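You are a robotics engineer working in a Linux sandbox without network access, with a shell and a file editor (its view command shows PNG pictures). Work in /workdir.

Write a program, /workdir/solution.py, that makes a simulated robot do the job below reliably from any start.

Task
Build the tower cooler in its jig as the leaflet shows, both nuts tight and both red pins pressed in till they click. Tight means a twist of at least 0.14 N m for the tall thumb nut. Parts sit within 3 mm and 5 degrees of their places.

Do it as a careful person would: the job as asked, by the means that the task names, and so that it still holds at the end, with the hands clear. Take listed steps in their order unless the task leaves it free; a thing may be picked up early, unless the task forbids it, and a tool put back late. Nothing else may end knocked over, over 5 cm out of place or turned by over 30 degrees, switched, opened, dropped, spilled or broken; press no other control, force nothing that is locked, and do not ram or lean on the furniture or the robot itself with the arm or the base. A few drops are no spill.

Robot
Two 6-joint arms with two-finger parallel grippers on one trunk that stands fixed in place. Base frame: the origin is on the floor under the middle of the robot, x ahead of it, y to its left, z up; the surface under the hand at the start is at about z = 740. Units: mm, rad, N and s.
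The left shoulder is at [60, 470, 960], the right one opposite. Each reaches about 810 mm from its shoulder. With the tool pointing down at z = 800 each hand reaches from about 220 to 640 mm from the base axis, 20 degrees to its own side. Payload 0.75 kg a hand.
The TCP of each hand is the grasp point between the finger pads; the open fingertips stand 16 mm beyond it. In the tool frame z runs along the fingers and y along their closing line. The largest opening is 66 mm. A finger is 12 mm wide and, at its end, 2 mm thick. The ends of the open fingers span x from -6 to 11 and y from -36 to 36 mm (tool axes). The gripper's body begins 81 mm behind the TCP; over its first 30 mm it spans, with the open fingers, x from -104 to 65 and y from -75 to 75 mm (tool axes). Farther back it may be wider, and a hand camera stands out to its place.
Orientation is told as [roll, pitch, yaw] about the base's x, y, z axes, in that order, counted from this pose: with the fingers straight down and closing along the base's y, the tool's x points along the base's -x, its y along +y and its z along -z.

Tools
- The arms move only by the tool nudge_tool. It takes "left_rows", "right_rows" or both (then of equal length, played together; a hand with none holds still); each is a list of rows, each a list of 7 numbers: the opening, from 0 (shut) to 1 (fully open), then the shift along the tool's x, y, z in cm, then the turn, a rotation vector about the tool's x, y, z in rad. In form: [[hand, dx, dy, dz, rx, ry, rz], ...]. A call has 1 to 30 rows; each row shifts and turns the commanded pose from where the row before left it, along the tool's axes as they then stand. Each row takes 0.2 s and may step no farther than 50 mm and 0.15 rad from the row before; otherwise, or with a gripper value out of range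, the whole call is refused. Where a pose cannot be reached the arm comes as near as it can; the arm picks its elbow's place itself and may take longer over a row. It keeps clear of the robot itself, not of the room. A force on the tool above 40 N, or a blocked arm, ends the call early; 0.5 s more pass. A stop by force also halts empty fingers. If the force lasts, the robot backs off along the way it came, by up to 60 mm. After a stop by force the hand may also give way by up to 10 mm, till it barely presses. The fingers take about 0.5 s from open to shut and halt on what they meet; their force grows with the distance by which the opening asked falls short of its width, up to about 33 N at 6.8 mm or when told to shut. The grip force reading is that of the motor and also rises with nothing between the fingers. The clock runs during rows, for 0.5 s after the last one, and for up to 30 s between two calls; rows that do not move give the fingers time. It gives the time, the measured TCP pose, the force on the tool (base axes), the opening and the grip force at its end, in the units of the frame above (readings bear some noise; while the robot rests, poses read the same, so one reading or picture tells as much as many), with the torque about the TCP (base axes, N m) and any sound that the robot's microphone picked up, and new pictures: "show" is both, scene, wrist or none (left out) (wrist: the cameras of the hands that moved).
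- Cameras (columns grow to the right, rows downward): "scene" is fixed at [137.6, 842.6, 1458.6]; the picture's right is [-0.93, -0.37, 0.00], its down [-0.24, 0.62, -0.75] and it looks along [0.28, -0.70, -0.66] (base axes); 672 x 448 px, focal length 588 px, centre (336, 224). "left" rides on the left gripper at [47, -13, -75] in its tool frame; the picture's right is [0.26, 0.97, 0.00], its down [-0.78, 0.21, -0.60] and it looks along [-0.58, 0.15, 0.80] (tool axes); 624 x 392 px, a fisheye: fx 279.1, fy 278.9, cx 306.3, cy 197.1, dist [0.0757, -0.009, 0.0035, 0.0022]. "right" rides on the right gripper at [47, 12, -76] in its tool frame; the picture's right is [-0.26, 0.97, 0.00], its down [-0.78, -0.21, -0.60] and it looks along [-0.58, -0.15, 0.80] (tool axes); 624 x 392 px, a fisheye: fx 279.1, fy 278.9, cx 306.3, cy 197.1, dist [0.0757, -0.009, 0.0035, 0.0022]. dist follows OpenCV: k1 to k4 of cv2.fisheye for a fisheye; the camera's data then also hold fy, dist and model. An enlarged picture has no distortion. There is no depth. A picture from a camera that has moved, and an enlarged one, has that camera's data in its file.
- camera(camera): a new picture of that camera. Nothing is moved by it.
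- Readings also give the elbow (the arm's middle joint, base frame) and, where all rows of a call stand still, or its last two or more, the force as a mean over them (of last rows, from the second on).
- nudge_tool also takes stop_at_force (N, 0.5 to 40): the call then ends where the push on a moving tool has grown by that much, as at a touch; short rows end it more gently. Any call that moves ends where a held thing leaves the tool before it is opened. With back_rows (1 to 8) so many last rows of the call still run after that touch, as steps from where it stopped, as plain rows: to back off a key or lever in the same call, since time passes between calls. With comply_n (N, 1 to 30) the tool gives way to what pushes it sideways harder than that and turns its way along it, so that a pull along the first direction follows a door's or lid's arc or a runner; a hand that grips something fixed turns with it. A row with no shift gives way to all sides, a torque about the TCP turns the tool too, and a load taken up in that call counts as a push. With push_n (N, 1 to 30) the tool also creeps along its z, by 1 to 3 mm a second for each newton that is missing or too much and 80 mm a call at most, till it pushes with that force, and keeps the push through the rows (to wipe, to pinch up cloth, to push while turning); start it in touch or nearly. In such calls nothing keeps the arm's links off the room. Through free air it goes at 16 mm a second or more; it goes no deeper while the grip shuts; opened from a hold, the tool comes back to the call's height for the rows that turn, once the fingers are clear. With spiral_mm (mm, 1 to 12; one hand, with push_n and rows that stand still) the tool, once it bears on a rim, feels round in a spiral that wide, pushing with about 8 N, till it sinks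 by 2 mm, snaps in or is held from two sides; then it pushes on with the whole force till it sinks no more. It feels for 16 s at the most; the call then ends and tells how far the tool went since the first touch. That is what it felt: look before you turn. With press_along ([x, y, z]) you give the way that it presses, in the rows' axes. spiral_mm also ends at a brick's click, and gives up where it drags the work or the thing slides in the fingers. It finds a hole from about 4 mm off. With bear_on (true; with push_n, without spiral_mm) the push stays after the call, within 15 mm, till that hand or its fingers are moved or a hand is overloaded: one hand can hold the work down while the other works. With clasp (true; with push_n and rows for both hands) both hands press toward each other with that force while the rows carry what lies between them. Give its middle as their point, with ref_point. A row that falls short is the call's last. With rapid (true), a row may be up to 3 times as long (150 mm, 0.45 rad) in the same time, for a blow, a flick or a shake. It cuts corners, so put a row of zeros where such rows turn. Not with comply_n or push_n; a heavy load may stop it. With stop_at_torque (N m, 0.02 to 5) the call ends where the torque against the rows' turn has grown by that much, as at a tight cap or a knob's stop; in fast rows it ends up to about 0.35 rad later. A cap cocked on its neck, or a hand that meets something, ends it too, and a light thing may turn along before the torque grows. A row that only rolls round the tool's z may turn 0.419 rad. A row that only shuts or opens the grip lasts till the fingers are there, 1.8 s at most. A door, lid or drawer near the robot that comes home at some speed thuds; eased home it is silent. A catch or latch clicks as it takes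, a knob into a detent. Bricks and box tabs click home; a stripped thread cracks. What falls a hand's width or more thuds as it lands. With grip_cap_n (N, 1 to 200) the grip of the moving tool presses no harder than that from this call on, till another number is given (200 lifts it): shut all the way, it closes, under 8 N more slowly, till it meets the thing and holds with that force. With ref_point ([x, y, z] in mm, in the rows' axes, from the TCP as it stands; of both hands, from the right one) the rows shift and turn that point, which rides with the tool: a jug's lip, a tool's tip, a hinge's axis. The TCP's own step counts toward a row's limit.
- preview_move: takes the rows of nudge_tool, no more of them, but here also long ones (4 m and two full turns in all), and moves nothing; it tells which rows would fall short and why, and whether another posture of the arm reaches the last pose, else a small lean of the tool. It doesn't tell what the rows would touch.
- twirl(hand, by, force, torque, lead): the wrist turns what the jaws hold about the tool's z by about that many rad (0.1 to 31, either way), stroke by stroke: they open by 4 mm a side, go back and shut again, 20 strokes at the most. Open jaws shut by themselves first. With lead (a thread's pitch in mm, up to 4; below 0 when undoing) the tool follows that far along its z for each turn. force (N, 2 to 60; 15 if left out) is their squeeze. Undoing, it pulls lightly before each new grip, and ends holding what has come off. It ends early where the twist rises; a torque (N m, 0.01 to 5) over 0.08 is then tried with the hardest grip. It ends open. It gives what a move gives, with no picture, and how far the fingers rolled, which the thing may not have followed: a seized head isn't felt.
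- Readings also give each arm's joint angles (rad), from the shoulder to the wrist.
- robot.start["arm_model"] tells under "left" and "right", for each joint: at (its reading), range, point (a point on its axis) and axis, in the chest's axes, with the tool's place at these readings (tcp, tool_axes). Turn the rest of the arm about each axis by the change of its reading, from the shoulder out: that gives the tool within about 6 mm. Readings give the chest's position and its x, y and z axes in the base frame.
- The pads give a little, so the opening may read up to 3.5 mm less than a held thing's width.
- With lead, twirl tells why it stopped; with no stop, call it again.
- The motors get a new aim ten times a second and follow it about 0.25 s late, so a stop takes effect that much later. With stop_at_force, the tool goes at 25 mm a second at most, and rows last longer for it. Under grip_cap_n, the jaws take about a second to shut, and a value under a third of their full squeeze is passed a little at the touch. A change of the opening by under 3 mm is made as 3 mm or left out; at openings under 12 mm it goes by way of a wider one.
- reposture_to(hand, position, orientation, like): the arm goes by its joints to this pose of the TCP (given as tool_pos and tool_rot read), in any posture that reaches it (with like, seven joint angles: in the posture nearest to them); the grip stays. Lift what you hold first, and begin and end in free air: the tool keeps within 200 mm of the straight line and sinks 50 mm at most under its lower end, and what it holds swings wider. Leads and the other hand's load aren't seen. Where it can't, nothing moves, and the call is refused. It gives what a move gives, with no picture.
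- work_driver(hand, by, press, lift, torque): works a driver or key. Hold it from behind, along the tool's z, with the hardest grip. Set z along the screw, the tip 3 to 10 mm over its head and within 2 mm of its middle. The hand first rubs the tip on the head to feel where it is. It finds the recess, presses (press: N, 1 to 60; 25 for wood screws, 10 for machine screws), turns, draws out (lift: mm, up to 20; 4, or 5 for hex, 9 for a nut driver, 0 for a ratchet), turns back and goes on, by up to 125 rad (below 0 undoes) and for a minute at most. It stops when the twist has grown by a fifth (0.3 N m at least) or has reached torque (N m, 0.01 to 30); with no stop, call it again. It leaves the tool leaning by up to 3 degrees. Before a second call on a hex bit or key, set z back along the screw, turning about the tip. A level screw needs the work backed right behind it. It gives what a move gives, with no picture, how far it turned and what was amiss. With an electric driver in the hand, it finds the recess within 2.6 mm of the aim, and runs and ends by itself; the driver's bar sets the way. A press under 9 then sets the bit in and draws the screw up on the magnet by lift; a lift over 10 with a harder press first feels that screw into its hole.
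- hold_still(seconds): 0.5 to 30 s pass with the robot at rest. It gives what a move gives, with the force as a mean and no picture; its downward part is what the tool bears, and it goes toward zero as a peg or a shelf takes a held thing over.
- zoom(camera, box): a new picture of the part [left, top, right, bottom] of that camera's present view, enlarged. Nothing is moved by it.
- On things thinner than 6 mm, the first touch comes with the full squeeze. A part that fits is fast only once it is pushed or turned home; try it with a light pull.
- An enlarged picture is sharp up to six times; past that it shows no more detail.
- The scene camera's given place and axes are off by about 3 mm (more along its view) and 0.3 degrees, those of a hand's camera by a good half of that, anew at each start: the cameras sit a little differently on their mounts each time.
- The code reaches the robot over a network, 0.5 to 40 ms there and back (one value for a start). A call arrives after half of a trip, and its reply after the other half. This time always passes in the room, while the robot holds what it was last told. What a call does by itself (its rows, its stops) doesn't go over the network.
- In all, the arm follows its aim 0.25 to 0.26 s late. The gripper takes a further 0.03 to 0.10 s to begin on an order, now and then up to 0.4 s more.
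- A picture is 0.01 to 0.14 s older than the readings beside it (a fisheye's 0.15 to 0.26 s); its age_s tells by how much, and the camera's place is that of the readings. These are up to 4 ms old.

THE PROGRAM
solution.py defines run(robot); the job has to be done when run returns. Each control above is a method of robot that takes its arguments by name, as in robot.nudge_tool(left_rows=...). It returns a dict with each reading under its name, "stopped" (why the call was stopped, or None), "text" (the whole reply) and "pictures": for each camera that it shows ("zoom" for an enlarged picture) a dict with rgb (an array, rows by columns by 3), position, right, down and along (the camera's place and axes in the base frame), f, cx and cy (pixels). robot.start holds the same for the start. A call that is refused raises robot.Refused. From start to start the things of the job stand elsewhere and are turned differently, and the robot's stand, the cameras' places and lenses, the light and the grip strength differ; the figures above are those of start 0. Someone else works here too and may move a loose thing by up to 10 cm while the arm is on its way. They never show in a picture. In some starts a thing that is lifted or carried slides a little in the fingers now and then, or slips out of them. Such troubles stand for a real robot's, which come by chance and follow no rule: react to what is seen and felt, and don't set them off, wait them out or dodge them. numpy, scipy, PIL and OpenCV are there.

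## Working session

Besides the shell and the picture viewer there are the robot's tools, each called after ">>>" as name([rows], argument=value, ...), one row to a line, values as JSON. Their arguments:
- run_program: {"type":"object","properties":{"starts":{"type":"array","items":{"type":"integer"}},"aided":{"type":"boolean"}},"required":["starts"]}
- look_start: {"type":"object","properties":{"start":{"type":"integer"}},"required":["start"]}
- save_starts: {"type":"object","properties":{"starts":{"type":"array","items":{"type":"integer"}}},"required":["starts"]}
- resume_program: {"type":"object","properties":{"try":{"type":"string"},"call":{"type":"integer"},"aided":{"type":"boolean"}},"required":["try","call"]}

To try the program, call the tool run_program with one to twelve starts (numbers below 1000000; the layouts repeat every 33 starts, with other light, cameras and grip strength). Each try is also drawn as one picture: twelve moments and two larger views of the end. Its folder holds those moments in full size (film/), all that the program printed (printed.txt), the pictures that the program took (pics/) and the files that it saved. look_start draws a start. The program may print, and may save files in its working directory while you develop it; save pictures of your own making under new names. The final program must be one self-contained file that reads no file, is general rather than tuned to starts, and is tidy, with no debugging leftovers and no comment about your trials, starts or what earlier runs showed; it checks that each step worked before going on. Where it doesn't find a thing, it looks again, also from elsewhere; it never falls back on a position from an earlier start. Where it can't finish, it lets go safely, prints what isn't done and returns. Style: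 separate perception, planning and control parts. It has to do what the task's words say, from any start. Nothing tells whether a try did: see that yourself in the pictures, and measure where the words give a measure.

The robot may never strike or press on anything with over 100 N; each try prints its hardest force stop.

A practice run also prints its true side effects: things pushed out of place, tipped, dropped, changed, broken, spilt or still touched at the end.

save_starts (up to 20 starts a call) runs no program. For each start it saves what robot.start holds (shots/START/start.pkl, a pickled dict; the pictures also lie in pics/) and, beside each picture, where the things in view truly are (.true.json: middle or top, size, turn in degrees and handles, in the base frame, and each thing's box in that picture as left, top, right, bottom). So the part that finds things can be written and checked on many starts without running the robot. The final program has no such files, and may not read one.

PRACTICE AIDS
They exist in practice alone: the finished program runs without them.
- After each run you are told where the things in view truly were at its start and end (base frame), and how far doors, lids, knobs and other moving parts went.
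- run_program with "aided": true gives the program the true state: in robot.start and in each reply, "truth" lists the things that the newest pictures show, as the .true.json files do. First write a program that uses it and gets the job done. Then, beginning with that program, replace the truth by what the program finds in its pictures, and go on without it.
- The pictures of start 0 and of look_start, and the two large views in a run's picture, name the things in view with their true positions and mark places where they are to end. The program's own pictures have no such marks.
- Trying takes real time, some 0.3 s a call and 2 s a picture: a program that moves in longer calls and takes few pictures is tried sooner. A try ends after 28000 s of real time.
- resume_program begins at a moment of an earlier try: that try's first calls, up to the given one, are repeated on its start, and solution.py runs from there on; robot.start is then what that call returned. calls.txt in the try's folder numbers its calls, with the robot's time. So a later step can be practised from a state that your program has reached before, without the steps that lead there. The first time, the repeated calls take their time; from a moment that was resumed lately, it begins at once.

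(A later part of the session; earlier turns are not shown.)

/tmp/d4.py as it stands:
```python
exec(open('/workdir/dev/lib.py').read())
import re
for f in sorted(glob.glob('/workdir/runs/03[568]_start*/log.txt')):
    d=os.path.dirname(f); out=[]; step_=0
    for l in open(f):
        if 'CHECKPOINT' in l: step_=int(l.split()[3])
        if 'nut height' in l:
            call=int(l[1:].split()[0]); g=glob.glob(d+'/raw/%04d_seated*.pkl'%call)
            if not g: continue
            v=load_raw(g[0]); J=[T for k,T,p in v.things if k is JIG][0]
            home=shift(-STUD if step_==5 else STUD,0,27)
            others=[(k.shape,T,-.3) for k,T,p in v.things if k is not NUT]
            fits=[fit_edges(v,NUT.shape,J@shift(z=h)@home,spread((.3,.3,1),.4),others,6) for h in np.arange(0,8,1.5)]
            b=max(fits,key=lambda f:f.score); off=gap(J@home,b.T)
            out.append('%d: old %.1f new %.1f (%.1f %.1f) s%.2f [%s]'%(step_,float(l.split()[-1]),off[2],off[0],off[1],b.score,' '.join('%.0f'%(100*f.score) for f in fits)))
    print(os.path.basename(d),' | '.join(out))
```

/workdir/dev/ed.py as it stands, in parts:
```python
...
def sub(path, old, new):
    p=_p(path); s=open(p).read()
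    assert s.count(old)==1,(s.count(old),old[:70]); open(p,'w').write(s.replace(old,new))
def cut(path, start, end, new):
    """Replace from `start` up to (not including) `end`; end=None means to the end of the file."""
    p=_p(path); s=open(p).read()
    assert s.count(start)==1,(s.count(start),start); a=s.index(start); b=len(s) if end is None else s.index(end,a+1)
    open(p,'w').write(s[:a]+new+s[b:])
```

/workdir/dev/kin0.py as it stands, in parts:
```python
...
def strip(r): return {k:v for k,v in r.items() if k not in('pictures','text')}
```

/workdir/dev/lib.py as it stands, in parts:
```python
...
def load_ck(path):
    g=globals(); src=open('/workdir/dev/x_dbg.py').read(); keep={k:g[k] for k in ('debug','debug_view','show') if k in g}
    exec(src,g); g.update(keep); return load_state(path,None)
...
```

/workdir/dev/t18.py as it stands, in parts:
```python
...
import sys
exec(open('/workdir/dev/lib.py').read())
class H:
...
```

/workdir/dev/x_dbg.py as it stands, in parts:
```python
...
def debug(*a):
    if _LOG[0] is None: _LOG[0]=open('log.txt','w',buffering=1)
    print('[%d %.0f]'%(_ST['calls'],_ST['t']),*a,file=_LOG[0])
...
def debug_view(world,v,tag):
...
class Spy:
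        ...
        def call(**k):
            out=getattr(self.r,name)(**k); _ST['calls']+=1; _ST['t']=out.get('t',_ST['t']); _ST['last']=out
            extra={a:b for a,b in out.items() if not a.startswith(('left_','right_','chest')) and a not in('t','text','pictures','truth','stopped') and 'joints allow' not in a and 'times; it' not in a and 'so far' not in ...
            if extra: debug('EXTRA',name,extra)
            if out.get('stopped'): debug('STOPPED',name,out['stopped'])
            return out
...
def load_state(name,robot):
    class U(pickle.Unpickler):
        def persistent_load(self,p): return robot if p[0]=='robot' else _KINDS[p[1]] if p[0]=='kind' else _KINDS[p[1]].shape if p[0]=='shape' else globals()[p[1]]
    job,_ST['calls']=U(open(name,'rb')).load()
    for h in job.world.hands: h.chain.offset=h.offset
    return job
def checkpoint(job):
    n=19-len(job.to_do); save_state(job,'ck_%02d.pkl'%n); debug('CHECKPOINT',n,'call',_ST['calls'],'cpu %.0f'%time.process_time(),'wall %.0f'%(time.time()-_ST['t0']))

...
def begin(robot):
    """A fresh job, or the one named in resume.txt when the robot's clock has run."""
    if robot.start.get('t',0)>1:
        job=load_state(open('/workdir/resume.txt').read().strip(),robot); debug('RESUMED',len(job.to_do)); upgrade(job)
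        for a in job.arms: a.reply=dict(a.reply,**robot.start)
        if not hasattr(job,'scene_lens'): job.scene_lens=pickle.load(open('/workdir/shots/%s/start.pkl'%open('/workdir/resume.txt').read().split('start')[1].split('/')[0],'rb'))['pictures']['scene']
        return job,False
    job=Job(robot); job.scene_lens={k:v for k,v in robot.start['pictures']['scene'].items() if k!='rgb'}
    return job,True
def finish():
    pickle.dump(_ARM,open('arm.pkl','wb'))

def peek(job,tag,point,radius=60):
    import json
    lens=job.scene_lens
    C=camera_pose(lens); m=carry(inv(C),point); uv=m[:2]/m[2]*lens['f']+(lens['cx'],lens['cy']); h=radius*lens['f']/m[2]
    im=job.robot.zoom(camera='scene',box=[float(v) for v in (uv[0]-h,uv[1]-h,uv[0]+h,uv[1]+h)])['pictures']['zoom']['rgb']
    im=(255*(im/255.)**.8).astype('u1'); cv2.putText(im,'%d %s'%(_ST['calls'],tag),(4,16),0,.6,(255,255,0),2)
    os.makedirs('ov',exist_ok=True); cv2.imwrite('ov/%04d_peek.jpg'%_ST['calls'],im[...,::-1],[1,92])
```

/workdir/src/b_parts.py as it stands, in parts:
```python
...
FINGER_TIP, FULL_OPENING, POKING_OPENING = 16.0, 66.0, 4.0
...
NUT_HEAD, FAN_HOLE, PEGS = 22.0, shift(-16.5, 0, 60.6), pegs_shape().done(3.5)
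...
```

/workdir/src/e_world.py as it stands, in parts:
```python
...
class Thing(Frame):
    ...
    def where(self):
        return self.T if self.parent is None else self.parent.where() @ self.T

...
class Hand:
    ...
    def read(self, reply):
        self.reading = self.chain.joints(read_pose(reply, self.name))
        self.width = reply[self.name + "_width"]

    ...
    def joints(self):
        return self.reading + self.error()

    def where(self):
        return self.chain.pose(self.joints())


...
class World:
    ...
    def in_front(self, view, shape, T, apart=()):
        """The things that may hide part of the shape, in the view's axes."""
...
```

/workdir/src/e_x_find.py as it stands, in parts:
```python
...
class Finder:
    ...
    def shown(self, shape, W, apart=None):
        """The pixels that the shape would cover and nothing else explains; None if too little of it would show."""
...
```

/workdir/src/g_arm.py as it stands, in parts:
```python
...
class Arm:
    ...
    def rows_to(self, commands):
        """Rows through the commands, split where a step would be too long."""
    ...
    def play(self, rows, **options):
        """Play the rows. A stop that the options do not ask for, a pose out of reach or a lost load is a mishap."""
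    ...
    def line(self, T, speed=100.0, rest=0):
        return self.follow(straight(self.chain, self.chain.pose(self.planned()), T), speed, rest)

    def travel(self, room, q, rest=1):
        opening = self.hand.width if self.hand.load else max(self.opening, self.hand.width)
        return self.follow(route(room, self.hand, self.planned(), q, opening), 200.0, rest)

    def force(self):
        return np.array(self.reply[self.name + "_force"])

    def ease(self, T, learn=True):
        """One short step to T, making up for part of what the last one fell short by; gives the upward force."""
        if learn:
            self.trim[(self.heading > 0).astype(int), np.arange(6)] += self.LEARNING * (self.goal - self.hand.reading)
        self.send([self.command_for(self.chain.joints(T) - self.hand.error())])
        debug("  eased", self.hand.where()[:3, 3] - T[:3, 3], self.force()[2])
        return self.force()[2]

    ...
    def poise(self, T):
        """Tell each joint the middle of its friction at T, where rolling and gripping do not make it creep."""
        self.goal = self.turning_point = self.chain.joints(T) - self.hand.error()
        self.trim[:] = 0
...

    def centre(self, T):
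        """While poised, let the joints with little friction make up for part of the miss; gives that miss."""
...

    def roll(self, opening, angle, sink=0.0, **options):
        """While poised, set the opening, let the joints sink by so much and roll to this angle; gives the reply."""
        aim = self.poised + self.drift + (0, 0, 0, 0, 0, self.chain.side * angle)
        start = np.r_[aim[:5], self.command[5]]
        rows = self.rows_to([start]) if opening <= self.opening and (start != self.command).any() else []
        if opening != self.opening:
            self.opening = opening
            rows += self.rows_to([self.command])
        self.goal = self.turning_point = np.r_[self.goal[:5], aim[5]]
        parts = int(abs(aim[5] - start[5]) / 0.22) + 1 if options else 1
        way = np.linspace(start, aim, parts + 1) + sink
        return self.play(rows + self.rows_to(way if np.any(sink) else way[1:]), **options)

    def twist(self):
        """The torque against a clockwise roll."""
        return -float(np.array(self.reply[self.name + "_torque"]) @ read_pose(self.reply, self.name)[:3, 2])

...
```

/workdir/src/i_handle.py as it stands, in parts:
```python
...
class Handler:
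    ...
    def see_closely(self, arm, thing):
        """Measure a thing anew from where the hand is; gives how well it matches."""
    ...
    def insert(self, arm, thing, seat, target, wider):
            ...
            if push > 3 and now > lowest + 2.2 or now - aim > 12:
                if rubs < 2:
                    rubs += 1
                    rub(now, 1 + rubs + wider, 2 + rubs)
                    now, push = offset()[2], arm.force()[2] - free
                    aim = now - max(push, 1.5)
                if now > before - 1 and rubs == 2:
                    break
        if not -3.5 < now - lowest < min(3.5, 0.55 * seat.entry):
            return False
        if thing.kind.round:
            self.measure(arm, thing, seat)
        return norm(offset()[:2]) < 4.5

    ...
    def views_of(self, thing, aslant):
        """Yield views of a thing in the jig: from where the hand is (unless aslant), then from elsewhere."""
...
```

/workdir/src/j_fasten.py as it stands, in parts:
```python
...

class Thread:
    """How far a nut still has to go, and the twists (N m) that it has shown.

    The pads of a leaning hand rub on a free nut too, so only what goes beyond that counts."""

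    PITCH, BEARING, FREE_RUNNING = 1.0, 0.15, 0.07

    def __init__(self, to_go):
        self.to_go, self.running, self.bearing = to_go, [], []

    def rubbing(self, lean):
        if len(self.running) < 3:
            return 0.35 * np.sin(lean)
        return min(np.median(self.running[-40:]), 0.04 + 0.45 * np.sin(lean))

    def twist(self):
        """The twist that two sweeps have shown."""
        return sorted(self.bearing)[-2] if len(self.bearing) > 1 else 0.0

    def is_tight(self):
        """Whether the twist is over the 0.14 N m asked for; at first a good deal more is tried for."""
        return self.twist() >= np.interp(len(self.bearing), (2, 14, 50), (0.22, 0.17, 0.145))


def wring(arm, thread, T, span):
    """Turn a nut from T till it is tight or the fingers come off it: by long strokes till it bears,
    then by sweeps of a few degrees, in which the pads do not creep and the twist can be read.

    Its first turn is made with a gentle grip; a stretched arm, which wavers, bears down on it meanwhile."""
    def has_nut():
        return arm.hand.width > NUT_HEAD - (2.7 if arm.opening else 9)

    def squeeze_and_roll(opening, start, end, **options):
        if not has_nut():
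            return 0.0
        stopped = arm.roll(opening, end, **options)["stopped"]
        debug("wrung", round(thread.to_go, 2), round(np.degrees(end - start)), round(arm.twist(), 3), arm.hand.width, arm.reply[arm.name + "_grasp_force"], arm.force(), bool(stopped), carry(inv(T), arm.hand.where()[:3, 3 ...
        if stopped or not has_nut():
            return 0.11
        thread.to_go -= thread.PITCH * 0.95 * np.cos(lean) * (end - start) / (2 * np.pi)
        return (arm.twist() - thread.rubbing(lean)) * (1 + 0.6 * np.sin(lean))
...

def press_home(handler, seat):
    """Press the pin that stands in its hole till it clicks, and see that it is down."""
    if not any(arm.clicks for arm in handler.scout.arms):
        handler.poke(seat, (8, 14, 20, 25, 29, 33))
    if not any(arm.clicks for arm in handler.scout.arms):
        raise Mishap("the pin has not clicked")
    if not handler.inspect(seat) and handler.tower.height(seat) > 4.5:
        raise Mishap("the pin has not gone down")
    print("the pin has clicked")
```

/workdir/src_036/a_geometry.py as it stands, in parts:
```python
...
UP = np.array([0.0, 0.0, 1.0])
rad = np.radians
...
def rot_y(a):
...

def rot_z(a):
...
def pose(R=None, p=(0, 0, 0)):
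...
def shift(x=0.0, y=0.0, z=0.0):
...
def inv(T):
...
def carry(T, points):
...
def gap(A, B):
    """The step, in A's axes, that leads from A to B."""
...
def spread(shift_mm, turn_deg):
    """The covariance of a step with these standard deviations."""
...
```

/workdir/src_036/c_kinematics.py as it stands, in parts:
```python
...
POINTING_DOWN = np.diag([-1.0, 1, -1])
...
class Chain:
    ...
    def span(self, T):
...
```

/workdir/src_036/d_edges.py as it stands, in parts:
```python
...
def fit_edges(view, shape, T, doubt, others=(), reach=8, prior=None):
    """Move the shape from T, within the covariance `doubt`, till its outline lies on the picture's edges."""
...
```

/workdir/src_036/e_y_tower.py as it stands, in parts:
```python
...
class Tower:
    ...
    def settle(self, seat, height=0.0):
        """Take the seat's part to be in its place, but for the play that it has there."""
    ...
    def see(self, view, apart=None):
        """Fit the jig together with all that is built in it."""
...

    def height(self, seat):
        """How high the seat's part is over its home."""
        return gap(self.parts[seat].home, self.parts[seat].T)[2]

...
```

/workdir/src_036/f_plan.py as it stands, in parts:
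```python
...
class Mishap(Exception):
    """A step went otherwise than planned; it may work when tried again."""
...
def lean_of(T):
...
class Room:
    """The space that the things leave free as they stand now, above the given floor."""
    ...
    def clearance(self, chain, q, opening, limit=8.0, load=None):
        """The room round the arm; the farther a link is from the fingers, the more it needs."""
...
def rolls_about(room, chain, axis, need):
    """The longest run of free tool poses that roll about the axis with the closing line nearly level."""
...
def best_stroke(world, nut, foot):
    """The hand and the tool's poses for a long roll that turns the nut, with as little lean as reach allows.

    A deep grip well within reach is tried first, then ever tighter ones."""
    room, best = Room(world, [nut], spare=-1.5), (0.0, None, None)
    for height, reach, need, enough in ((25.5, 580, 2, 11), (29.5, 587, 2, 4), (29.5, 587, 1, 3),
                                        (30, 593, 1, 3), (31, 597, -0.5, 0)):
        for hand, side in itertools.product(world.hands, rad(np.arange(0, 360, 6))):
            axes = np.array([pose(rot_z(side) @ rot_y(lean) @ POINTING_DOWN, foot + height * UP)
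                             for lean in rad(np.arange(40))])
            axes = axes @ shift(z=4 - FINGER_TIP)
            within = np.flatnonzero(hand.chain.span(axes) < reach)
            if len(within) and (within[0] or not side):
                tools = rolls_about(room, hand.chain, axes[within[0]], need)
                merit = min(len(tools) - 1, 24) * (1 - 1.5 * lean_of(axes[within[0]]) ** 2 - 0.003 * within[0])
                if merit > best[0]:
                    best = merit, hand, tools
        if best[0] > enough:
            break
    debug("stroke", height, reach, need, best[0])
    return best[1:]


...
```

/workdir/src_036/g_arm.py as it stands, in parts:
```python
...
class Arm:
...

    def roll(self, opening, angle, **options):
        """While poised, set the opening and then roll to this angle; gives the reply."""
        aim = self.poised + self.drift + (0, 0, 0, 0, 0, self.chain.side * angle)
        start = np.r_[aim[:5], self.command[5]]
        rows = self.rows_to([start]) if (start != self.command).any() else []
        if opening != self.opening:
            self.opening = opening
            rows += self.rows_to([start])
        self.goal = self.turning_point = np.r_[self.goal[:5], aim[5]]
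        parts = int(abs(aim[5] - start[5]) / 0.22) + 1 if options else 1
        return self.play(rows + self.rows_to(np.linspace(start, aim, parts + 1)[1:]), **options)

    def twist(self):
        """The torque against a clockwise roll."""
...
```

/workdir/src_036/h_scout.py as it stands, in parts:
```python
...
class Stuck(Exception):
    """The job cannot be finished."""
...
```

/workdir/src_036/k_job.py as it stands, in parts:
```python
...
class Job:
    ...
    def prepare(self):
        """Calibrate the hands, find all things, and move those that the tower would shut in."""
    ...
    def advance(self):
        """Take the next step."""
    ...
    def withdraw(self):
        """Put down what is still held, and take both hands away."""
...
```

```bash
cd /workdir; python3 /tmp/d4.py 2>&1 | cut -c1-330 | grep -E "start(115|181|214|247|148|100|140|150)"; grep -n "NUT\b\|STUD\|NUT_HEAD" src/b_parts.py; cat dev/ed.py; cat dev/build.py
```

```text
035_start100 5: old -0.4 new 0.0 (0.4 0.2) s0.72 [72 71 63 36 34 36] | 6: old -0.7 new -0.6 (0.2 -0.5) s0.61 [61 58 58 41 32 35]
035_start115 5: old -0.4 new 0.3 (0.3 0.9) s0.65 [65 65 52 34 32 31] | 6: old 2.3 new 3.3 (0.2 -0.3) s0.70 [33 70 70 69 68 35] | 6: old -0.5 new -0.1 (-0.2 -0.3) s0.70 [68 70 55 34 31 32]
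035_start140 5: old -0.7 new -0.2 (-0.2 -0.3) s0.62 [62 62 49 30 29 29] | 6: old -0.3 new 0.2 (-0.4 -0.3) s0.62 [62 61 59 47 44 34]
036_start100 5: old -0.4 new 0.1 (0.4 0.8) s0.70 [70 69 54 41 39 32] | 6: old -0.5 new -0.1 (0.3 -0.7) s0.64 [62 64 62 40 32 34]
036_start115 5: old -0.3 new 0.4 (0.3 0.2) s0.66 [66 65 55 41 38 35]
036_start148 5: old 0.1 new 0.1 (0.3 0.7) s0.71 [71 71 51 39 36 31] | 6: old 2.6 new 5.0 (0.0 -0.4) s0.63 [33 34 63 62 63 62] | 6: old 2.1 new 4.1 (0.1 -0.4) s0.66 [32 65 66 66 65 64]
038_start100 5: old -0.2 new 1.1 (-0.2 0.7) s0.62 [62 62 60 50 47 35] | 6: old -0.3 new -0.4 (0.1 0.2) s0.69 [69 69 51 31 29 27]
038_start115 5: old -0.4 new 0.1 (0.4 0.7) s0.68 [68 67 53 36 38 34] | 6: old 2.9 new 5.0 (0.2 -0.5) s0.64 [29 30 63 64 64 64] | 6: old 2.6 new 4.7 (-0.0 -0.4) s0.65 [30 63 65 63 65 63] | 6: old 2.2 new 3.5 (0.2 -0.7) s0.68 [32 66 68 65 66 64]
038_start140 5: old -0.4 new -0.7 (-0.1 -0.1) s0.63 [63 63 48 31 29 27] | 6: old 0.3 new 0.4 (-0.3 -0.0) s0.57 [57 57 47 43 36 34]
038_start150 5: old -0.4 new 0.1 (0.4 0.4) s0.65 [65 65 52 44 36 35] | 6: old -0.4 new -0.2 (0.3 -0.5) s0.65 [64 65 63 46 32 29]
038_start181 5: old 0.1 new 0.2 (0.3 0.4) s0.68 [68 68 51 39 38 35] | 6: old 2.7 new 4.9 (0.2 -0.5) s0.63 [28 32 63 63 63 63] | 6: old 2.6 new 4.9 (0.2 -0.4) s0.63 [29 33 62 63 62 62] | 6: old 2.2 new 4.0 (0.1 -0.7) s0.64 [33 63 64 63 62 62]
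038_start214 5: old -0.4 new 0.1 (0.3 0.5) s0.69 [69 69 54 40 37 34]
038_start247 5: old -0.5 new 0.1 (0.3 0.4) s0.71 [71 70 55 37 37 36] | 6: old 2.8 new 5.2 (0.1 -0.5) s0.70 [32 32 69 70 69 68] | 6: old 2.7 new 5.3 (0.2 -0.3) s0.67 [33 33 65 67 67 66] | 6: old 2.7 new 4.7 (0.2 -0.5) s0.68 [31 50 68 68 67 65]
23:LEG, STUD, PEG, PIPE_LENGTH = 32.0, 56.0, 17.0, 109.0
51:    half = Shape().box((25.3, 66), 11.6, (0, 3.5)).rod((STUD, 0, 3.5), (STUD, 0, 30), 2.75).ring((STUD, 0, 31), 2.1)
67:    half = Shape().box((46, 66), 11.9, (0, 10.6)).ring((STUD, 0, 15.5), 3.55)
192:NUT_HEAD, FAN_HOLE, PEGS = 22.0, shift(-16.5, 0, 60.6), pegs_shape().done(3.5)
210:    *grips((0, 0, 22), Y_LINE, 28, LEANS, cost=1), *grips((STUD, 0, 4), X_LINE, 20, range(120, 241, 15), 2, 5)])
211:NUT = Kind("thumb nut", nut_shape(), 2, 24, (LYING, UPRIGHT, OVERTURNED, pose(rot_y(rad(79)))), holds=(
212:    grips((0, 0, 26.5), Y_LINE, NUT_HEAD, range(0, 136, 5), bite=5)
213:    + grips((0, 0, 30), Y_LINE, NUT_HEAD, range(10, 35, 3), 3.5, 1.0)
230:PARTS = (BASE, PIPE, BRIDGE, NUT, *PLATES, FAN, PIN)
262:            *(Seat(NUT, BASE, x, bridge + 15, 5.5, travel=6.3) for x in (-STUD, STUD)),
def _p(path):
    return '/workdir/src/'+path+('' if path.endswith('.py') else '.py')
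def sub(path, old, new):
    p=_p(path); s=open(p).read()
    assert s.count(old)==1,(s.count(old),old[:70]); open(p,'w').write(s.replace(old,new))
def cut(path, start, end, new):
    """Replace from `start` up to (not including) `end`; end=None means to the end of the file."""
    p=_p(path); s=open(p).read()
    assert s.count(start)==1,(s.count(start),start); a=s.index(start); b=len(s) if end is None else s.index(end,a+1)
    open(p,'w').write(s[:a]+new+s[b:])
"""build.py [driver.py]: concatenate src/*.py (and a dev driver) into solution.py"""
import glob, sys
text = ''.join(open(f).read() for f in sorted(glob.glob('/workdir/src/*.py')))
for f in sys.argv[1:]: text += '\n\n' + open('/workdir/dev/' + f).read()
compile(text, 'solution.py', 'exec')
open('/workdir/solution.py', 'w').write(text)
print(len(text.splitlines()), 'lines')
```

```bash
cd /workdir; for r in 035_start115 036_start148 038_start181; do echo == $r; grep "screw\|stroke\|twists\|nut height\|CHECKPOINT [567] " runs/$r/log.txt | cut -c1-260; done; awk '/CHECKPOINT 6/{f=1} /CHECKPOINT 7/{f=0} f' runs/035_start115/log.txt | grep wrung | awk 'NR%4==0' | cut -c1-150
```

```text
== 035_start115
[206 262] CHECKPOINT 5 call 206 cpu 55 wall 452
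[249 315] stroke 25.5 580 2 22.46373560390196
[250 322] screw left 165.0 8.92079541985919
[336 475] twists 0.76 0.02 [0.1  0.13 0.26 0.27]
[339 481] nut height -0.3744420556276289
[340 481] CHECKPOINT 6 call 340 cpu 61 wall 723
[400 596] stroke 31 597 -0.5 3.0655896816813883
[400 596] screw left 25.0 25.928578459888275
[527 763] twists 3.76 0.22 [ 0.22  0.24 -0.03]
[530 771] nut height 2.283816977632899
[530 771] stroke 31 597 -0.5 3.0655896816813883
[530 771] screw left 25.0 25.922289779228752
[712 1014] twists -1.65 0.24 [-0.    0.12 -0.06  0.15  0.09 -0.09  0.06  0.01 -0.03 -0.09  0.09 -0.2   0.11 -0.1  -0.08  0.06  0.09 -0.04 -0.1   0.12 -0.11  0.26  0.28]
[715 1021] nut height -0.4546658223537321
[716 1021] CHECKPOINT 7 call 716 cpu 109 wall 1534
== 036_start148
[203 228] CHECKPOINT 5 call 203 cpu 32 wall 393
[272 363] stroke 25.5 580 2 22.46373560390196
[273 368] screw left 165.0 9.067481084147659
[366 529] twists 0.7 0.01 [0.07 0.1  0.05 0.07 0.11 0.21 0.26]
[369 534] nut height 0.12142784567268805
[370 534] CHECKPOINT 6 call 370 cpu 51 wall 900
[434 647] stroke 31 597 -0.5 3.0655896816813883
[434 647] screw left 25.0 26.102903226497222
[502 739] twists 5.09 0.15 [0.19 0.05 0.08 0.02 0.27 0.04 0.15 0.23]
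[508 755] nut height 2.6483132379649454
[508 755] stroke 31 597 -0.5 3.0655896816813883
[508 755] screw left 25.0 26.085701011559465
[534 787] twists 2.44 0.15 [0.22 0.28 0.07]
[540 803] nut height 2.1258957721969978
[541 803] CHECKPOINT 7 call 541 cpu 88 wall 1320
== 038_start181
[198 229] CHECKPOINT 5 call 198 cpu 33 wall 518
[226 267] stroke 25.5 580 2 22.46373560390196
[227 273] screw left 165.0 9.040438615988224 577.2783378748966
[292 410] twists 0.92 0.03 []
[317 435] twists 0.86 0.03 [0.28 0.24]
[320 440] nut height 0.1407035767259046
[321 440] CHECKPOINT 6 call 321 cpu 39 wall 913
[413 610] stroke 31 597 -0.5 3.0655896816813883
[413 610] screw left 25.0 26.01254619153883 594.2779917549518
[441 649] twists 6.03 0.15 [0.55 0.11 0.04 0.27]
[446 653] stroke 31 597 -0.5 3.0655896816813883
[446 653] screw left 25.0 26.015749994020624 594.3537173304237
[463 671] twists 6.03 0.15 [0.55 0.11 0.04 0.27]
[469 687] nut height 2.6798394141802895
[469 687] stroke 31 597 -0.5 3.0655896816813883
[469 687] screw left 25.0 26.00749728940241 594.5225112406071
[503 731] twists 2.21 0.15 [ 0.2   0.15 -0.02  0.18  0.16  0.03  0.31]
[509 747] nut height 2.584076359822596
[509 747] stroke 31 597 -0.5 3.0655896816813883
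[509 747] screw left 25.0 25.992588928861796 594.5347978453741
[560 812] twists 1.88 0.15 [ 0.24  0.18 -0.01  0.23]
[566 829] nut height 2.215363965882002
[567 829] CHECKPOINT 7 call 567 cpu 125 wall 1621
[424 628] wrung 6.12 25 0.25 21.1 18.9 [-6.6  4.6  0.3] False
[432 640] wrung 5.88 25 0.194 21.7 19.3 [-2.7  1.5  0.4] False
[438 647] wrung 5.8 25 0.199 21.7 19.2 [-2.3 -0.1 -1.2] False
[446 659] wrung 5.56 25 0.36 20.9 17.0 [ 0.8 -1.4  0.3] False
[453 668] wrung 5.37 4 0.103 20.4 32.6 [-7.1  5.3  0.1] False
[460 677] wrung 5.24 25 0.274 21.0 33.0 [-3.9  2.5  0.1] False
[466 683] wrung 5.1 4 0.135 20.6 33.4 [-4.5  2.3 -1.1] False
[473 692] wrung 4.96 4 0.165 20.9 33.1 [ 2.6 -3.9  3.9] False
[480 702] wrung 4.82 25 0.389 21.3 32.7 [-4.1  3.1  0.3] False
[487 710] wrung 4.63 4 0.166 20.6 33.1 [-2.6  1.8 -0.5] False
[494 720] wrung 4.5 25 0.295 20.9 32.4 [-8.7  6.8 -0.4] False
[500 727] wrung 4.36 4 0.175 20.6 32.8 [-3.1  2.2 -2. ] False
[508 739] wrung 4.17 4 0.062 20.6 33.1 [-0.4 -0.3 -0.7] False
[514 746] wrung 4.08 25 0.148 21.0 32.6 [-5.9  4.8 -0.6] False
[522 758] wrung 3.85 25 0.412 20.9 33.4 [-5.3  3.5 -0.8] False
[547 794] wrung 2.28 25 0.307 20.9 33.0 [-11.    8.2  -5.1] False
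[554 803] wrung 2.1 4 0.137 20.9 32.6 [-5.   3.3  0.2] False
[561 812] wrung 1.96 25 0.271 21.6 33.3 [ 6.4 -7.6  4.5] False
[569 824] wrung 1.72 25 0.185 21.3 33.0 [-0.3  0.4  6.7] False
[577 835] wrung 1.48 25 0.318 21.1 33.3 [-2.9  1.6  0.7] False
[583 842] wrung 1.4 25 0.398 20.9 33.3 [-3.4  1.6  0.3] False
[589 849] wrung 1.26 4 0.173 20.9 32.9 [0.2 0.  0.4] False
[597 861] wrung 1.07 25 0.204 21.3 32.9 [ 6.1 -4.   7.1] False
[605 873] wrung 0.83 4 0.135 20.9 32.7 [-2.2  2.5  3.9] False
[611 880] wrung 0.75 25 0.237 21.6 33.2 [ 6.  -4.6  4.8] False
[619 892] wrung 0.51 25 0.281 20.9 32.8 [-4.6  4.8  2.3] False
[627 903] wrung 0.27 25 0.328 21.1 33.2 [ 4.3 -4.7  2.1] False
[633 910] wrung 0.18 25 0.351 21.0 32.9 [ 3.8 -2.6  3.3] False
[639 918] wrung 0.05 4 0.162 20.7 33.2 [ 2.2 -0.9  7.3] False
[647 929] wrung -0.14 25 0.244 21.6 32.9 [ 1.  -0.4 -0.8] False
[653 936] wrung -0.28 4 0.207 20.9 33.5 [-0.7  1.7 -0.4] False
[661 947] wrung -0.47 25 0.229 20.9 32.9 [-4.   3.8  2.2] False
[668 956] wrung -0.65 4 0.082 20.4 33.0 [ 1.7 -0.1 -1.6] False
[675 965] wrung -0.79 4 0.084 20.4 33.2 [-2.7  2.2  8.2] False
[681 972] wrung -0.88 25 0.429 21.1 32.8 [ 1.7 -1.5  0.8] False
[689 983] wrung -1.12 25 0.186 21.1 32.6 [-8.6  6.8 -1.7] False
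[696 993] wrung -1.3 4 0.167 20.4 33.1 [-0.4 -1.   2. ] False
[703 1003] wrung -1.44 25 0.33 21.1 33.4 [ 3.3 -3.   1.8] False
[709 1010] wrung -1.53 25 0.442 21.8 33.2 [-0.4 -0.3  0. ] False
```

```bash
cd /workdir; sed -n 56,70p src/b_parts.py; grep -n "def nut_shape" -A6 src/b_parts.py; grep -n "def palm_shape" -A14 src/b_parts.py; grep -n "def fingers_at" -B14 -A8 src/b_parts.py; cat src/c_kinematics.py | sed -n 1,84p
```

```text
def pipe_shape():
    bend = [(0, LEG - 11.2 * (1 - np.sin(a)), 14.2 - 11.2 * np.cos(a)) for a in np.linspace(0, np.pi / 2, 4)]
    half, path = Shape(), [(0, 0, 3), *bend, (0, LEG, 101.2)]
    for a, b in zip(path, path[1:]):
        half.rod(a, b, 2.85)
    return twice(half.rod(path[-1], (0, LEG, PIPE_LENGTH), 2.85, 0.8))


def bridge_shape():
    half = Shape().box((46, 66), 11.9, (0, 10.6)).ring((STUD, 0, 15.5), 3.55)
    return twice(half).box(66, 14.8, (10.6, 15.5)).box(20.9, 14, (15.5, 35.7))


71:def nut_shape():
72-    shape = Shape().rod((0, 0, 0), (0, 0, 20), 7).rod((0, 0, 20.5), (0, 0, 32.6), 11)
73-    for z, radius in ((0, 7), (0, 3.2), (20.5, 11), (32.6, 11), (33, 3.2)):
74-        shape.ring((0, 0, z), radius)
75-    return shape
76-
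77-
119:def palm_shape():
120-    """The rest of the gripper: rail, camera, bracket and wrist."""
121-    shape = Shape().box(20, 75, (-96, -73)).box((-27, 33), 75, (-102, -96)).box((20, 42), 18, (-92, -80))
122-    shape.box((41, 66), 24, (-93, -70)).box((-106, 0), 24, (-150, -98))
123-    return shape.rod((0, 0, -100), (0, 0, -135), 30).rod((0, 0, -135), (0, 0, -235), 42)
124-
125-
126-FINGERS = [finger_shape().done(), Shape().add(finger_shape(), np.diag([1.0, -1, 1, 1])).done()]
127-PALM = palm_shape().done()
128-FOREARM = Shape().rod((0, 0, 0), (0, 0, 300), 40).done()
129-
130-
131-def fingers_at(opening):
132-    return [(finger, shift(y=side * opening / 2)) for finger, side in zip(FINGERS, (1, -1))]
133-
117-
118-
119-def palm_shape():
120-    """The rest of the gripper: rail, camera, bracket and wrist."""
121-    shape = Shape().box(20, 75, (-96, -73)).box((-27, 33), 75, (-102, -96)).box((20, 42), 18, (-92, -80))
122-    shape.box((41, 66), 24, (-93, -70)).box((-106, 0), 24, (-150, -98))
123-    return shape.rod((0, 0, -100), (0, 0, -135), 30).rod((0, 0, -135), (0, 0, -235), 42)
124-
125-
126-FINGERS = [finger_shape().done(), Shape().add(finger_shape(), np.diag([1.0, -1, 1, 1])).done()]
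127-PALM = palm_shape().done()
128-FOREARM = Shape().rod((0, 0, 0), (0, 0, 300), 40).done()
129-
130-
131:def fingers_at(opening):
132-    return [(finger, shift(y=side * opening / 2)) for finger, side in zip(FINGERS, (1, -1))]
133-
134-
135-class Grip:
136-    """The tool's pose in a part's axes, the width between the pads, and how little it is liked."""
137-
138-    def __init__(self, T, width, cost):
139-        self.T, self.width, self.cost = T, width, cost


# =====================================================================================
# Kinematics of one arm
# =====================================================================================

POINTING_DOWN = np.diag([-1.0, 1, -1])


def read_pose(reply, hand):
    R = Rotation.from_euler("xyz", reply[hand + "_tool_rot"]).as_matrix() @ POINTING_DOWN
    return pose(R, reply[hand + "_tool_pos"])


def camera_pose(picture):
    u, _, v = np.linalg.svd(np.array([picture["right"], picture["down"], picture["along"]]).T)
    return pose(u @ v, picture["position"])


class Chain:
    """Shoulder, elbow and a spherical wrist, always in the posture with the elbow up."""

    UPPER, CRANK, FORE, HAND = np.hypot(300, 60), np.arctan2(60, 300), 300.0, 200.0
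    REACH = 599.0
    LOW = np.array([-2.9, -1.7, 0.2, -2.75, 0.2, -3.0])
    HIGH = np.array([2.9, 1.2, 2.8, 2.75, 2.12, 3.0])

    def __init__(self, hand, offset):
        self.side, self.offset = 1 if hand == "right" else -1, offset
        self.shoulder = np.array([60.0, -470.0 * self.side, 960.0])

    def links(self, q):
        """The forearm's frame, the tool's pose, and each joint's axis and a point on it."""
        s = self.side
        swing = rot_z(s * q[0])
        elbow = self.shoulder + swing @ rot_y(q[1]) @ (60.0, 0, 300.0)
        fore = swing @ rot_y(q[1] + q[2])
        wrist = elbow + self.FORE * fore[:, 2]
        rolled = fore @ rot_z(s * q[3])
        R = rolled @ rot_y(q[4]) @ rot_z(s * q[5])
        axes = [s * UP, swing[:, 1], swing[:, 1], s * fore[:, 2], rolled[:, 1], s * R[:, 2]]
        points = [self.shoulder, self.shoulder, elbow, wrist, wrist, wrist]
        return pose(fore, elbow), pose(R, wrist + self.HAND * R[:, 2]), np.array(axes), np.array(points)

    def pose(self, q):
        return self.links(q)[1]

    def slopes(self, q):
        """The tool's step, in its own axes, for a turn of each joint."""
        _, T, axes, points = self.links(q)
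        return np.c_[np.cross(axes, T[:3, 3] - points) @ T[:3, :3], axes @ T[:3, :3]].T

    def span(self, T):
        return np.linalg.norm(T[..., :3, 3] - self.HAND * T[..., :3, 2] - self.shoulder, axis=-1)

    def joints(self, T, reach=605.5):
        """The angles for one pose or an array of them; a wrist beyond the reach is drawn in."""
        x, y, z = np.moveaxis(T[..., :3, 3] - self.HAND * T[..., :3, 2] - self.shoulder, -1, 0)
        d = np.clip(self.span(T), 50, reach)
        swing = np.arctan2(y, x)
        lift = np.arctan2(np.hypot(x, y), z) - self.CRANK - np.arccos(
            (self.UPPER ** 2 + d * d - self.FORE ** 2) / (2 * self.UPPER * d))
        bend = self.CRANK + np.arccos((d * d - self.UPPER ** 2 - self.FORE ** 2) / (2 * self.UPPER * self.FORE))
        ca, sa, cp, sp = np.cos(swing), np.sin(swing), np.cos(lift + bend), np.sin(lift + bend)
        fore = np.stack([ca * cp, sa * cp, -sp, -sa, ca, 0 * ca, ca * sp, sa * sp, cp], -1)
        M = fore.reshape(*fore.shape[:-1], 3, 3) @ T[..., :3, :3]
        return np.stack([self.side * swing, lift, bend, self.side * np.arctan2(M[..., 1, 2], M[..., 0, 2]),
                         np.arccos(np.clip(M[..., 2, 2], -1, 1)),
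                         self.side * np.arctan2(M[..., 2, 1], -M[..., 2, 0])], -1)

    def play(self, q):
        """How far each joint is from the nearer end of its range."""
        return np.minimum(q - self.offset.value - self.LOW, self.HIGH + self.offset.value - q)

    def reaches(self, T):
        """Whether the arm gets to the pose, if only just."""
        return self.span(T) < self.REACH + 3 and self.play(self.joints(T)).min() > -0.02

    def strain(self, T):
        """How awkward the posture is: 0 when easy, infinite out of reach."""
        q, spare = self.joints(T), self.REACH - self.span(T)
        room = self.play(q)
        cost = (np.maximum(1 - room / 0.3, 0) ** 2).sum(-1) * 2 + np.maximum(1 - spare / 30, 0) ** 3 * 6
        return np.where((room.min(-1) > 0) & (spare > 0), cost + 0.25 * q[..., 3] ** 2, np.inf)
```

```bash
cd /workdir; cat > /tmp/d5.py <<'E'
exec(open('/workdir/dev/lib.py').read())
job=load_ck('/workdir/runs/038_start181/ck_06.pkl')
world=job.world; jig=job.tower.jig; seat=job.to_do[0]; foot=(jig.T@seat.home)[:3,3]; print(foot)
room=Room(world,[],spare=-1.5)
for height,reach,need in ((29.5,587,1),(31,580,1),(31,584,1),(31,587,2),(31,587,1),(31,587,0),(32,584,2),(32,584,1),(31,597,-.5)):
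    res=[]
    for hand,side in itertools.product(world.hands,rad(np.arange(0,360,4))):
        axes=np.array([pose(rot_z(side)@rot_y(l)@POINTING_DOWN,foot+height*UP) for l in rad(np.arange(40))])@shift(z=4-FINGER_TIP)
        w=np.flatnonzero(hand.chain.span(axes)<reach)
        if len(w):
            tools=rolls_about(room,hand.chain,axes[w[0]],need)
            if len(tools)>1:
                q=hand.chain.joints(tools); c=[room.clearance(hand.chain,qq,NUT_HEAD+5,6) for qq in q]
                res.append((round((len(tools)-1)*(1-1.5*rad(w[0])**2-.003*w[0]),2),hand.name,round(np.degrees(side)),int(w[0]),len(tools)-1,round(min(c),1),round(np.mean(c),1),int(np.degrees(q[0,5]))))
    print((height,reach,need),sorted(res,reverse=True)[:4])
E
python3 /tmp/d5.py
```

```text
[564.31   5.79 766.98]
(29.5, 587, 1) [(np.float64(2.11), 'left', 152, 29, 4, 1.3, np.float64(1.4), -147), (np.float64(2.11), 'left', 148, 29, 4, 1.2, np.float64(1.2), -148), (np.float64(2.11), 'left', 144, 29, 4, 1.0, np.float64(1.0), -149), (np.float64(1.67), 'left', 140, 28, 3, 1.2, np.float64(1.2), -156)]
(31, 580, 1) [(np.float64(1.87), 'left', 148, 31, 4, 1.9, np.float64(2.0), -147), (np.float64(1.5), 'left', 140, 30, 3, 2.1, np.float64(2.1), -155), (np.float64(1.4), 'left', 144, 31, 3, 1.9, np.float64(1.9), -153), (np.float64(0.5), 'left', 136, 30, 1, 2.1, np.float64(2.1), 2)]
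(31, 584, 1) [(np.float64(2.11), 'left', 144, 29, 4, 2.3, np.float64(2.3), -149), (np.float64(2.0), 'left', 152, 30, 4, 1.2, np.float64(2.3), -147), (np.float64(2.0), 'left', 148, 30, 4, 2.3, np.float64(2.3), -148), (np.float64(1.59), 'left', 140, 29, 3, 2.3, np.float64(2.3), -155)]
(31, 587, 2) [(np.float64(2.11), 'left', 148, 29, 4, 2.2, np.float64(2.4), -148), (np.float64(2.11), 'left', 144, 29, 4, 2.3, np.float64(2.3), -149), (np.float64(1.67), 'left', 140, 28, 3, 2.5, np.float64(2.5), -156), (np.float64(1.5), 'left', 152, 30, 3, 2.6, np.float64(2.6), -152)]
(31, 587, 1) [(np.float64(2.11), 'left', 148, 29, 4, 2.2, np.float64(2.4), -148), (np.float64(2.11), 'left', 144, 29, 4, 2.3, np.float64(2.3), -149), (np.float64(2.0), 'left', 152, 30, 4, 1.2, np.float64(2.3), -147), (np.float64(1.87), 'right', 212, 31, 4, 1.4, np.float64(1.9), -167)]
(31, 587, 0) [(np.float64(2.64), 'left', 148, 29, 5, 0.2, np.float64(2.0), -143), (np.float64(2.23), 'left', 140, 28, 4, 0.4, np.float64(1.5), 3), (np.float64(2.11), 'left', 144, 29, 4, 2.3, np.float64(2.3), -149), (np.float64(2.0), 'left', 156, 30, 4, 0.2, np.float64(1.3), -146)]
(32, 584, 2) [(np.float64(2.11), 'left', 144, 29, 4, 3.0, np.float64(3.2), -149), (np.float64(2.0), 'left', 148, 30, 4, 2.2, np.float64(3.0), -148), (np.float64(1.59), 'left', 140, 29, 3, 3.2, np.float64(3.2), -155), (np.float64(1.5), 'left', 152, 30, 3, 3.1, np.float64(3.3), -152)]
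(32, 584, 1) [(np.float64(2.11), 'left', 144, 29, 4, 3.0, np.float64(3.2), -149), (np.float64(2.0), 'left', 152, 30, 4, 1.3, np.float64(2.9), -147), (np.float64(2.0), 'left', 148, 30, 4, 2.2, np.float64(3.0), -148), (np.float64(1.59), 'left', 140, 29, 3, 1.2, np.float64(2.1), 4)]
(31, 597, -0.5) [(np.float64(3.07), 'left', 152, 26, 5, -0.5, np.float64(2.5), -145), (np.float64(3.07), 'left', 148, 26, 5, 0.6, np.float64(2.7), -145), (np.float64(3.07), 'left', 132, 26, 5, -0.4, np.float64(1.9), 2), (np.float64(2.56), 'left', 136, 25, 4, 0.3, np.float64(2.3), -1)]
```

```bash
cd /workdir; cp -r src src_038; cat > /tmp/e.py <<'E'
from ed import *
sub('i_handle','''        if not -3.5 < now - lowest < min(3.5, 0.55 * seat.entry):
            return False
''','''        if not (-9 if thing.kind.round else -3.5) < now - lowest < min(3.5, 0.55 * seat.entry):
            return False
''')
cut('g_arm','    def roll(self, opening, angle, sink=0.0, **options):','    def twist(self):','''    def roll(self, opening, angle, **options):
        """While poised, set the opening and roll to this angle; gives the reply."""
        aim = self.poised + self.drift + (0, 0, 0, 0, 0, self.chain.side * angle)
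        start = np.r_[aim[:5], self.command[5]]
        rows = self.rows_to([start]) if opening <= self.opening and (start != self.command).any() else []
        if opening != self.opening:
            self.opening = opening
            rows += self.rows_to([self.command])
        self.goal = self.turning_point = np.r_[self.goal[:5], aim[5]]
        parts = int(abs(aim[5] - start[5]) / 0.22) + 1 if options else 1
        return self.play(rows + self.rows_to(np.linspace(start, aim, parts + 1)[1:]), **options)

''')
sub('f_plan','''                                        (30, 593, 1, 3), (31, 597, -0.5, 0)):''','''                                        (31, 584, 2, 1.3), (31, 590, 1, 1.3), (31, 597, -0.5, 0)):''')
sub('e_y_tower','''    def height(self, seat):
''','''    def gauge(self, view, seat):
        """How high a nut is over its home, measured along its stud; None if it does not show there."""
        thing, along = self.parts[seat], spread((0.3, 0.3, 1), 0.4)
        self.see(view, thing)
        home = inv(view.at) @ self.jig.T @ thing.home
        others = self.world.in_front(view, thing.shape, home, (thing,))
        fits = [fit_edges(view, thing.shape, home @ shift(z=height), along, others, 6) for height in (0, 2, 4, 6)]
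        fit = max(fits, key=lambda fit: fit.score + 0.03 * (fit is fits[0]))
        debug("gauge", [(round(f.score, 2), round(gap(home, f.T)[2], 1)) for f in fits])
        debug_view(self.world, view, "gauge")
        return gap(home, fit.T)[2] if fit.score >= 0.42 else None

    def height(self, seat):
''')
cut('j_fasten','class Thread:','def press_home','''class Thread:
    """How far a nut still has to go, and the twists (N m) that it has shown.

    The pads of a leaning hand rub on a free nut too, so only what goes beyond that counts."""

    PITCH, BEARING, FREE_RUNNING = 1.0, 0.15, 0.07

    def __init__(self, to_go):
        self.to_go, self.lean, self.running, self.bearing = to_go, 0.0, [], []

    def rubbing(self):
        if len(self.running) < 3:
            return 0.35 * np.sin(self.lean)
        return min(np.median(self.running[-40:]), 0.04 + 0.45 * np.sin(self.lean))

    def is_near(self):
        """Whether a twist is to be believed by now; the more the hand leans, the later it is."""
        return self.to_go < np.interp(self.lean, rad([21, 26]), (3, -1))

    def twist(self):
        """The twist that two sweeps have shown."""
        return sorted(self.bearing)[-2] if len(self.bearing) > 1 else 0.0

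    def is_tight(self):
        """Whether the twist is over the 0.14 N m asked for; at first a good deal more is tried for."""
        return self.twist() >= np.interp(len(self.bearing), (2, 14, 50), (0.22, 0.17, 0.145))


def wring(arm, thread, T, span):
    """Turn a nut from T till it is tight or the fingers come off it: by long strokes till it bears,
    then by sweeps of a few degrees, in which the pads do not creep and the twist can be read.

    Its first turn is made with a gentle grip."""
    def has_nut():
        return arm.hand.width > NUT_HEAD - (2.7 if arm.opening else 9)

    def squeeze_and_roll(opening, start, end, **options):
        if not has_nut():
            return 0.0
        cut_short = arm.roll(opening, end, **options)["stopped"] or not has_nut()
        debug("wrung", round(thread.to_go, 2), round(np.degrees(end - start)), round(arm.twist(), 3), arm.hand.width, arm.reply[arm.name + "_grasp_force"], arm.force(), bool(cut_short), carry(inv(T), arm.hand.where()[:3, 3]))
        thread.to_go -= thread.PITCH * (0.4 if cut_short else 0.95) * np.cos(thread.lean) * (end - start) / (2 * np.pi)
        return 0.11 if cut_short else (arm.twist() - thread.rubbing()) * (1 + 0.6 * np.sin(thread.lean))

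    wide, thread.lean, doubt, first = NUT_HEAD + 6, lean_of(T), len(thread.bearing[:2]), thread.to_go
    arm.poise(T)
    for dry in range(8):
        arm.roll(wide, (-1) ** dry * min(span / 2, rad(20)))
        if arm.centre(T) < 1.5 and dry > 1:
            break
    while not thread.is_tight() and has_nut() and thread.to_go > min(first, 0) - 4 and len(thread.bearing) < 90:
        sweeps = len(thread.bearing)
        short = doubt and (span > rad(35) or sweeps % 3 == 2)
        start = max(rad((-12, 0, -6)[sweeps % 3]), -span / 2) if short else -span / 2
        arm.roll(wide, start)
        arm.centre(T @ shift(z=1.5 * (sweeps > 12)))
        if short:
            twist = max(squeeze_and_roll(0.0, start + angle, start + angle + rad(4)) for angle in rad([0, 4, 8]))
        else:
            opening = NUT_HEAD - 4.5 if thread.to_go > first - 1 > 3 else 0.0
            limit = thread.BEARING * (1 + bool(doubt)) + thread.rubbing()
            twist = squeeze_and_roll(opening, start, span / 2, stop_at_torque=limit)
        if doubt:
            doubt = 2 if twist > thread.FREE_RUNNING else doubt - 1
            thread.bearing = thread.bearing + [twist] if doubt or thread.to_go < 0.5 else []
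        elif thread.is_near() and (twist > 0.1 or arm.hand.width < NUT_HEAD - 3 or thread.to_go < -1.2):
            doubt = 1
        elif thread.to_go > 1:
            thread.running.append(arm.twist())
    arm.roll(wide, 0.0)
    debug("twists", round(thread.to_go, 2), round(thread.rubbing(), 2), np.round(thread.bearing, 2))


def turn_nut(handler, seat, thread):
    """Set the fingers round the nut, turn it till it feels tight, and take them off again."""
    world, jig, nut = handler.world, handler.jig, handler.tower.parts[seat]
    hand, tools = best_stroke(world, nut, (jig.T @ seat.home)[:3, 3])
    if hand is None:
        raise Stuck("there is no room to turn a nut")
    span = rad(5) * (len(tools) - 1)
    middle, arm = inv(jig.T) @ tools[0] @ pose(rot_z(span / 2)), handler.scout.call(hand)
    debug("screw", hand.name, np.degrees(span), np.degrees(lean_of(middle)), hand.chain.span(jig.T @ middle))
    arm.opening = NUT_HEAD + 6
    arm.travel(Room(world), arm.chain.joints(jig.T @ middle @ shift(z=-38)))
    for again in range(6):
        if handler.see_closely(arm, nut) < 0.15 and again:
            raise Mishap("the nut does not show on its stud")
        T = jig.T @ shift(*np.clip((nut.T - nut.home)[:2, 3], -1, 1)) @ middle
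        for back in (26, 18, 11, 6, 2, 0):
            arm.ease(T @ shift(z=-back), back < 18)
        wring(arm, thread, T, min(span, rad(120)))
        arm.line(T @ shift(z=-38), 60, rest=1)
        if thread.is_tight():
            return
    raise Mishap("the nut has not become tight")


def nut_height(handler, seat):
    """How high the nut still stands, as seen from the side."""
    for view in handler.views_of(handler.tower.parts[seat], rad(48)):
        height = handler.tower.gauge(view, seat)
        if height is not None:
            handler.tower.settle(seat, max(height, 0))
            return height
    raise Mishap("the nut does not show on its stud")


def screw_down(handler, seat):
    """Tighten the nut that stands on its stud, and see that it has come down.

    Where the hand has to lean far, the nut also has to come no lower in a further round."""
    nut, height = handler.tower.parts[seat], np.inf
    thread = nut.thread = nut.thread or Thread(seat.travel)
    for _ in range(6):
        turn_nut(handler, seat, thread)
        before, height = height, nut_height(handler, seat)
        debug("nut height", height)
        if height < 2 and (thread.lean < rad(23) and height < 1.4 or height > before - 0.5):
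            print(f"the nut is tight, with a twist of {thread.twist():.2f} N m")
            return
        thread.to_go, thread.bearing = max(height, 0), []
    raise Mishap("the nut has not come down")


''')
E
cd dev; PYTHONPATH=. python3 /tmp/e.py; cd ..
python3 - <<'E'
s=open('/workdir/dev/x_dbg.py').read()
s=s.replace('''job=load_state(open('/workdir/resume.txt').read().strip(),robot)''','''here=os.getcwd().split('start')[-1].split('_')[0]; path=[p for p in open('/workdir/resume.txt').read().split() if '_start%s/'%here in p][0]
        job=load_state(path,robot)''')
s=s.replace('''%open('/workdir/resume.txt').read().split('start')[1].split('/')[0]''','''%here''')
open('/workdir/dev/x_dbg.py','w').write(s)
E
cat > dev/x_run4.py <<'E'
def run(robot):
    robot=Spy(robot); job,fresh=begin(robot)
    try:
        if fresh: job.prepare()
        while len(job.to_do)>12:
            checkpoint(job)
            job.advance()
            peek(job,'done',job.tower.jig.T[:3,3]+(0,0,50),80)
        checkpoint(job)
    except Exception as e:
        debug(traceback.format_exc()); print(repr(e), 'at step', 19-len(job.to_do))
    try: job.withdraw()
    except Exception as e: debug(traceback.format_exc()); print(repr(e))
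    finish()
E
python3 dev/build.py x_dbg.py x_run4.py; grep "CHECKPOINT 6" runs/038_start{115,181,214,247}/log.txt; ls -d /workdir/runs/038_start{115,181,214,247}/ck_06.pkl > resume.txt; ls runs | tail -3; ls -d runs/*resum* 2>/dev/null | tail -2
```

```text
3292 lines
runs/038_start115/log.txt:[313 431] CHECKPOINT 6 call 313 cpu 36 wall 911
runs/038_start181/log.txt:[321 440] CHECKPOINT 6 call 321 cpu 39 wall 913
runs/038_start214/log.txt:[340 472] CHECKPOINT 6 call 340 cpu 36 wall 897
runs/038_start247/log.txt:[371 515] CHECKPOINT 6 call 371 cpu 42 wall 1050
038_start181
038_start214
038_start247
```

>>> resume_program(try="038_start181", call=321)

```text
start 181: the program ran to its end; ended at 1224 s after 277 calls; force stops 0; side effects: none; picture: runs/039_start181/film.png
truly, at the start (base frame, mm): grooved base middle [377.0, -148.0, 755.0], turned -25.0 degrees; u-shaped heat pipe middle [543.0, -200.0, 799.0], turned -90.0 degrees; u-shaped heat pipe middle [581.0, -200.0, 799.0], turned -90.0 degrees; u-shaped heat pipe middle [617.0, -200.0, 799.0], turned -90.0 degrees; clamp bridge middle [406.0, 19.0, 758.0], turned -3.0 degrees; copper fin pack middle [596.0, 316.0, 744.0], turned 86.0 degrees; copper fin pack middle [341.0, 206.0, 744.0], turned -164.0 degrees; aluminium fin pack middle [342.0, 52.0, 744.0], turned 96.0 degrees; aluminium fin pack middle [620.0, 120.0, 744.0], turned 105.0 degrees; aluminium fin pack middle [699.0, 381.0, 744.0], turned 161.0 degrees; aluminium fin pack middle [528.0, 192.0, 744.0], turned -94.0 degrees; aluminium fin pack middle [443.0, 192.0, 744.0], turned 74.0 degrees; top cover middle [407.0, 360.0, 748.0], turned -179.0 degrees; clip-on fan middle [459.0, -280.0, 781.0], turned 115.0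 degrees; clip-on fan middle [475.0, -376.0, 781.0], turned -47.0 degrees; tall thumb nut middle [361.0, -511.0, 751.0], turned -17.0 degrees
truly, at the end (base frame, mm): grooved base middle [510.0, 0.0, 763.0], turned -91.0 degrees; u-shaped heat pipe middle [526.0, 0.0, 811.0], turned -90.0 degrees; u-shaped heat pipe middle [494.0, 0.0, 811.0], turned -90.0 degrees; u-shaped heat pipe middle [510.0, 0.0, 811.0], turned -90.0 degrees; clamp bridge middle [510.0, 0.0, 770.0], turned -90.0 degrees; copper fin pack middle [596.0, 316.0, 744.0], turned 86.0 degrees; copper fin pack middle [341.0, 206.0, 744.0], turned -164.0 degrees; aluminium fin pack middle [342.0, 52.0, 744.0], turned 96.0 degrees; aluminium fin pack middle [620.0, 120.0, 744.0], turned 105.0 degrees; aluminium fin pack middle [699.0, 381.0, 744.0], turned 161.0 degrees; aluminium fin pack middle [528.0, 192.0, 744.0], turned -94.0 degrees; aluminium fin pack middle [443.0, 192.0, 744.0], turned 74.0 degrees; top cover middle [407.0, 360.0, 748.0], turned -179.0 degrees; clip-on fan middle [459.0, -280.0, 781.0], turned 115.0 degrees; clip-on fan middle [475.0, -376.0, 781.0], turned -47.0 degrees; tall thumb nut middle [454.0, 1.0, 784.0], turned 121.0 degrees
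the thumb nut slipped out of the right hand; trying again
the thumb nut is not where it was; trying again
Stuck('no thumb nut was found') at step 6
```

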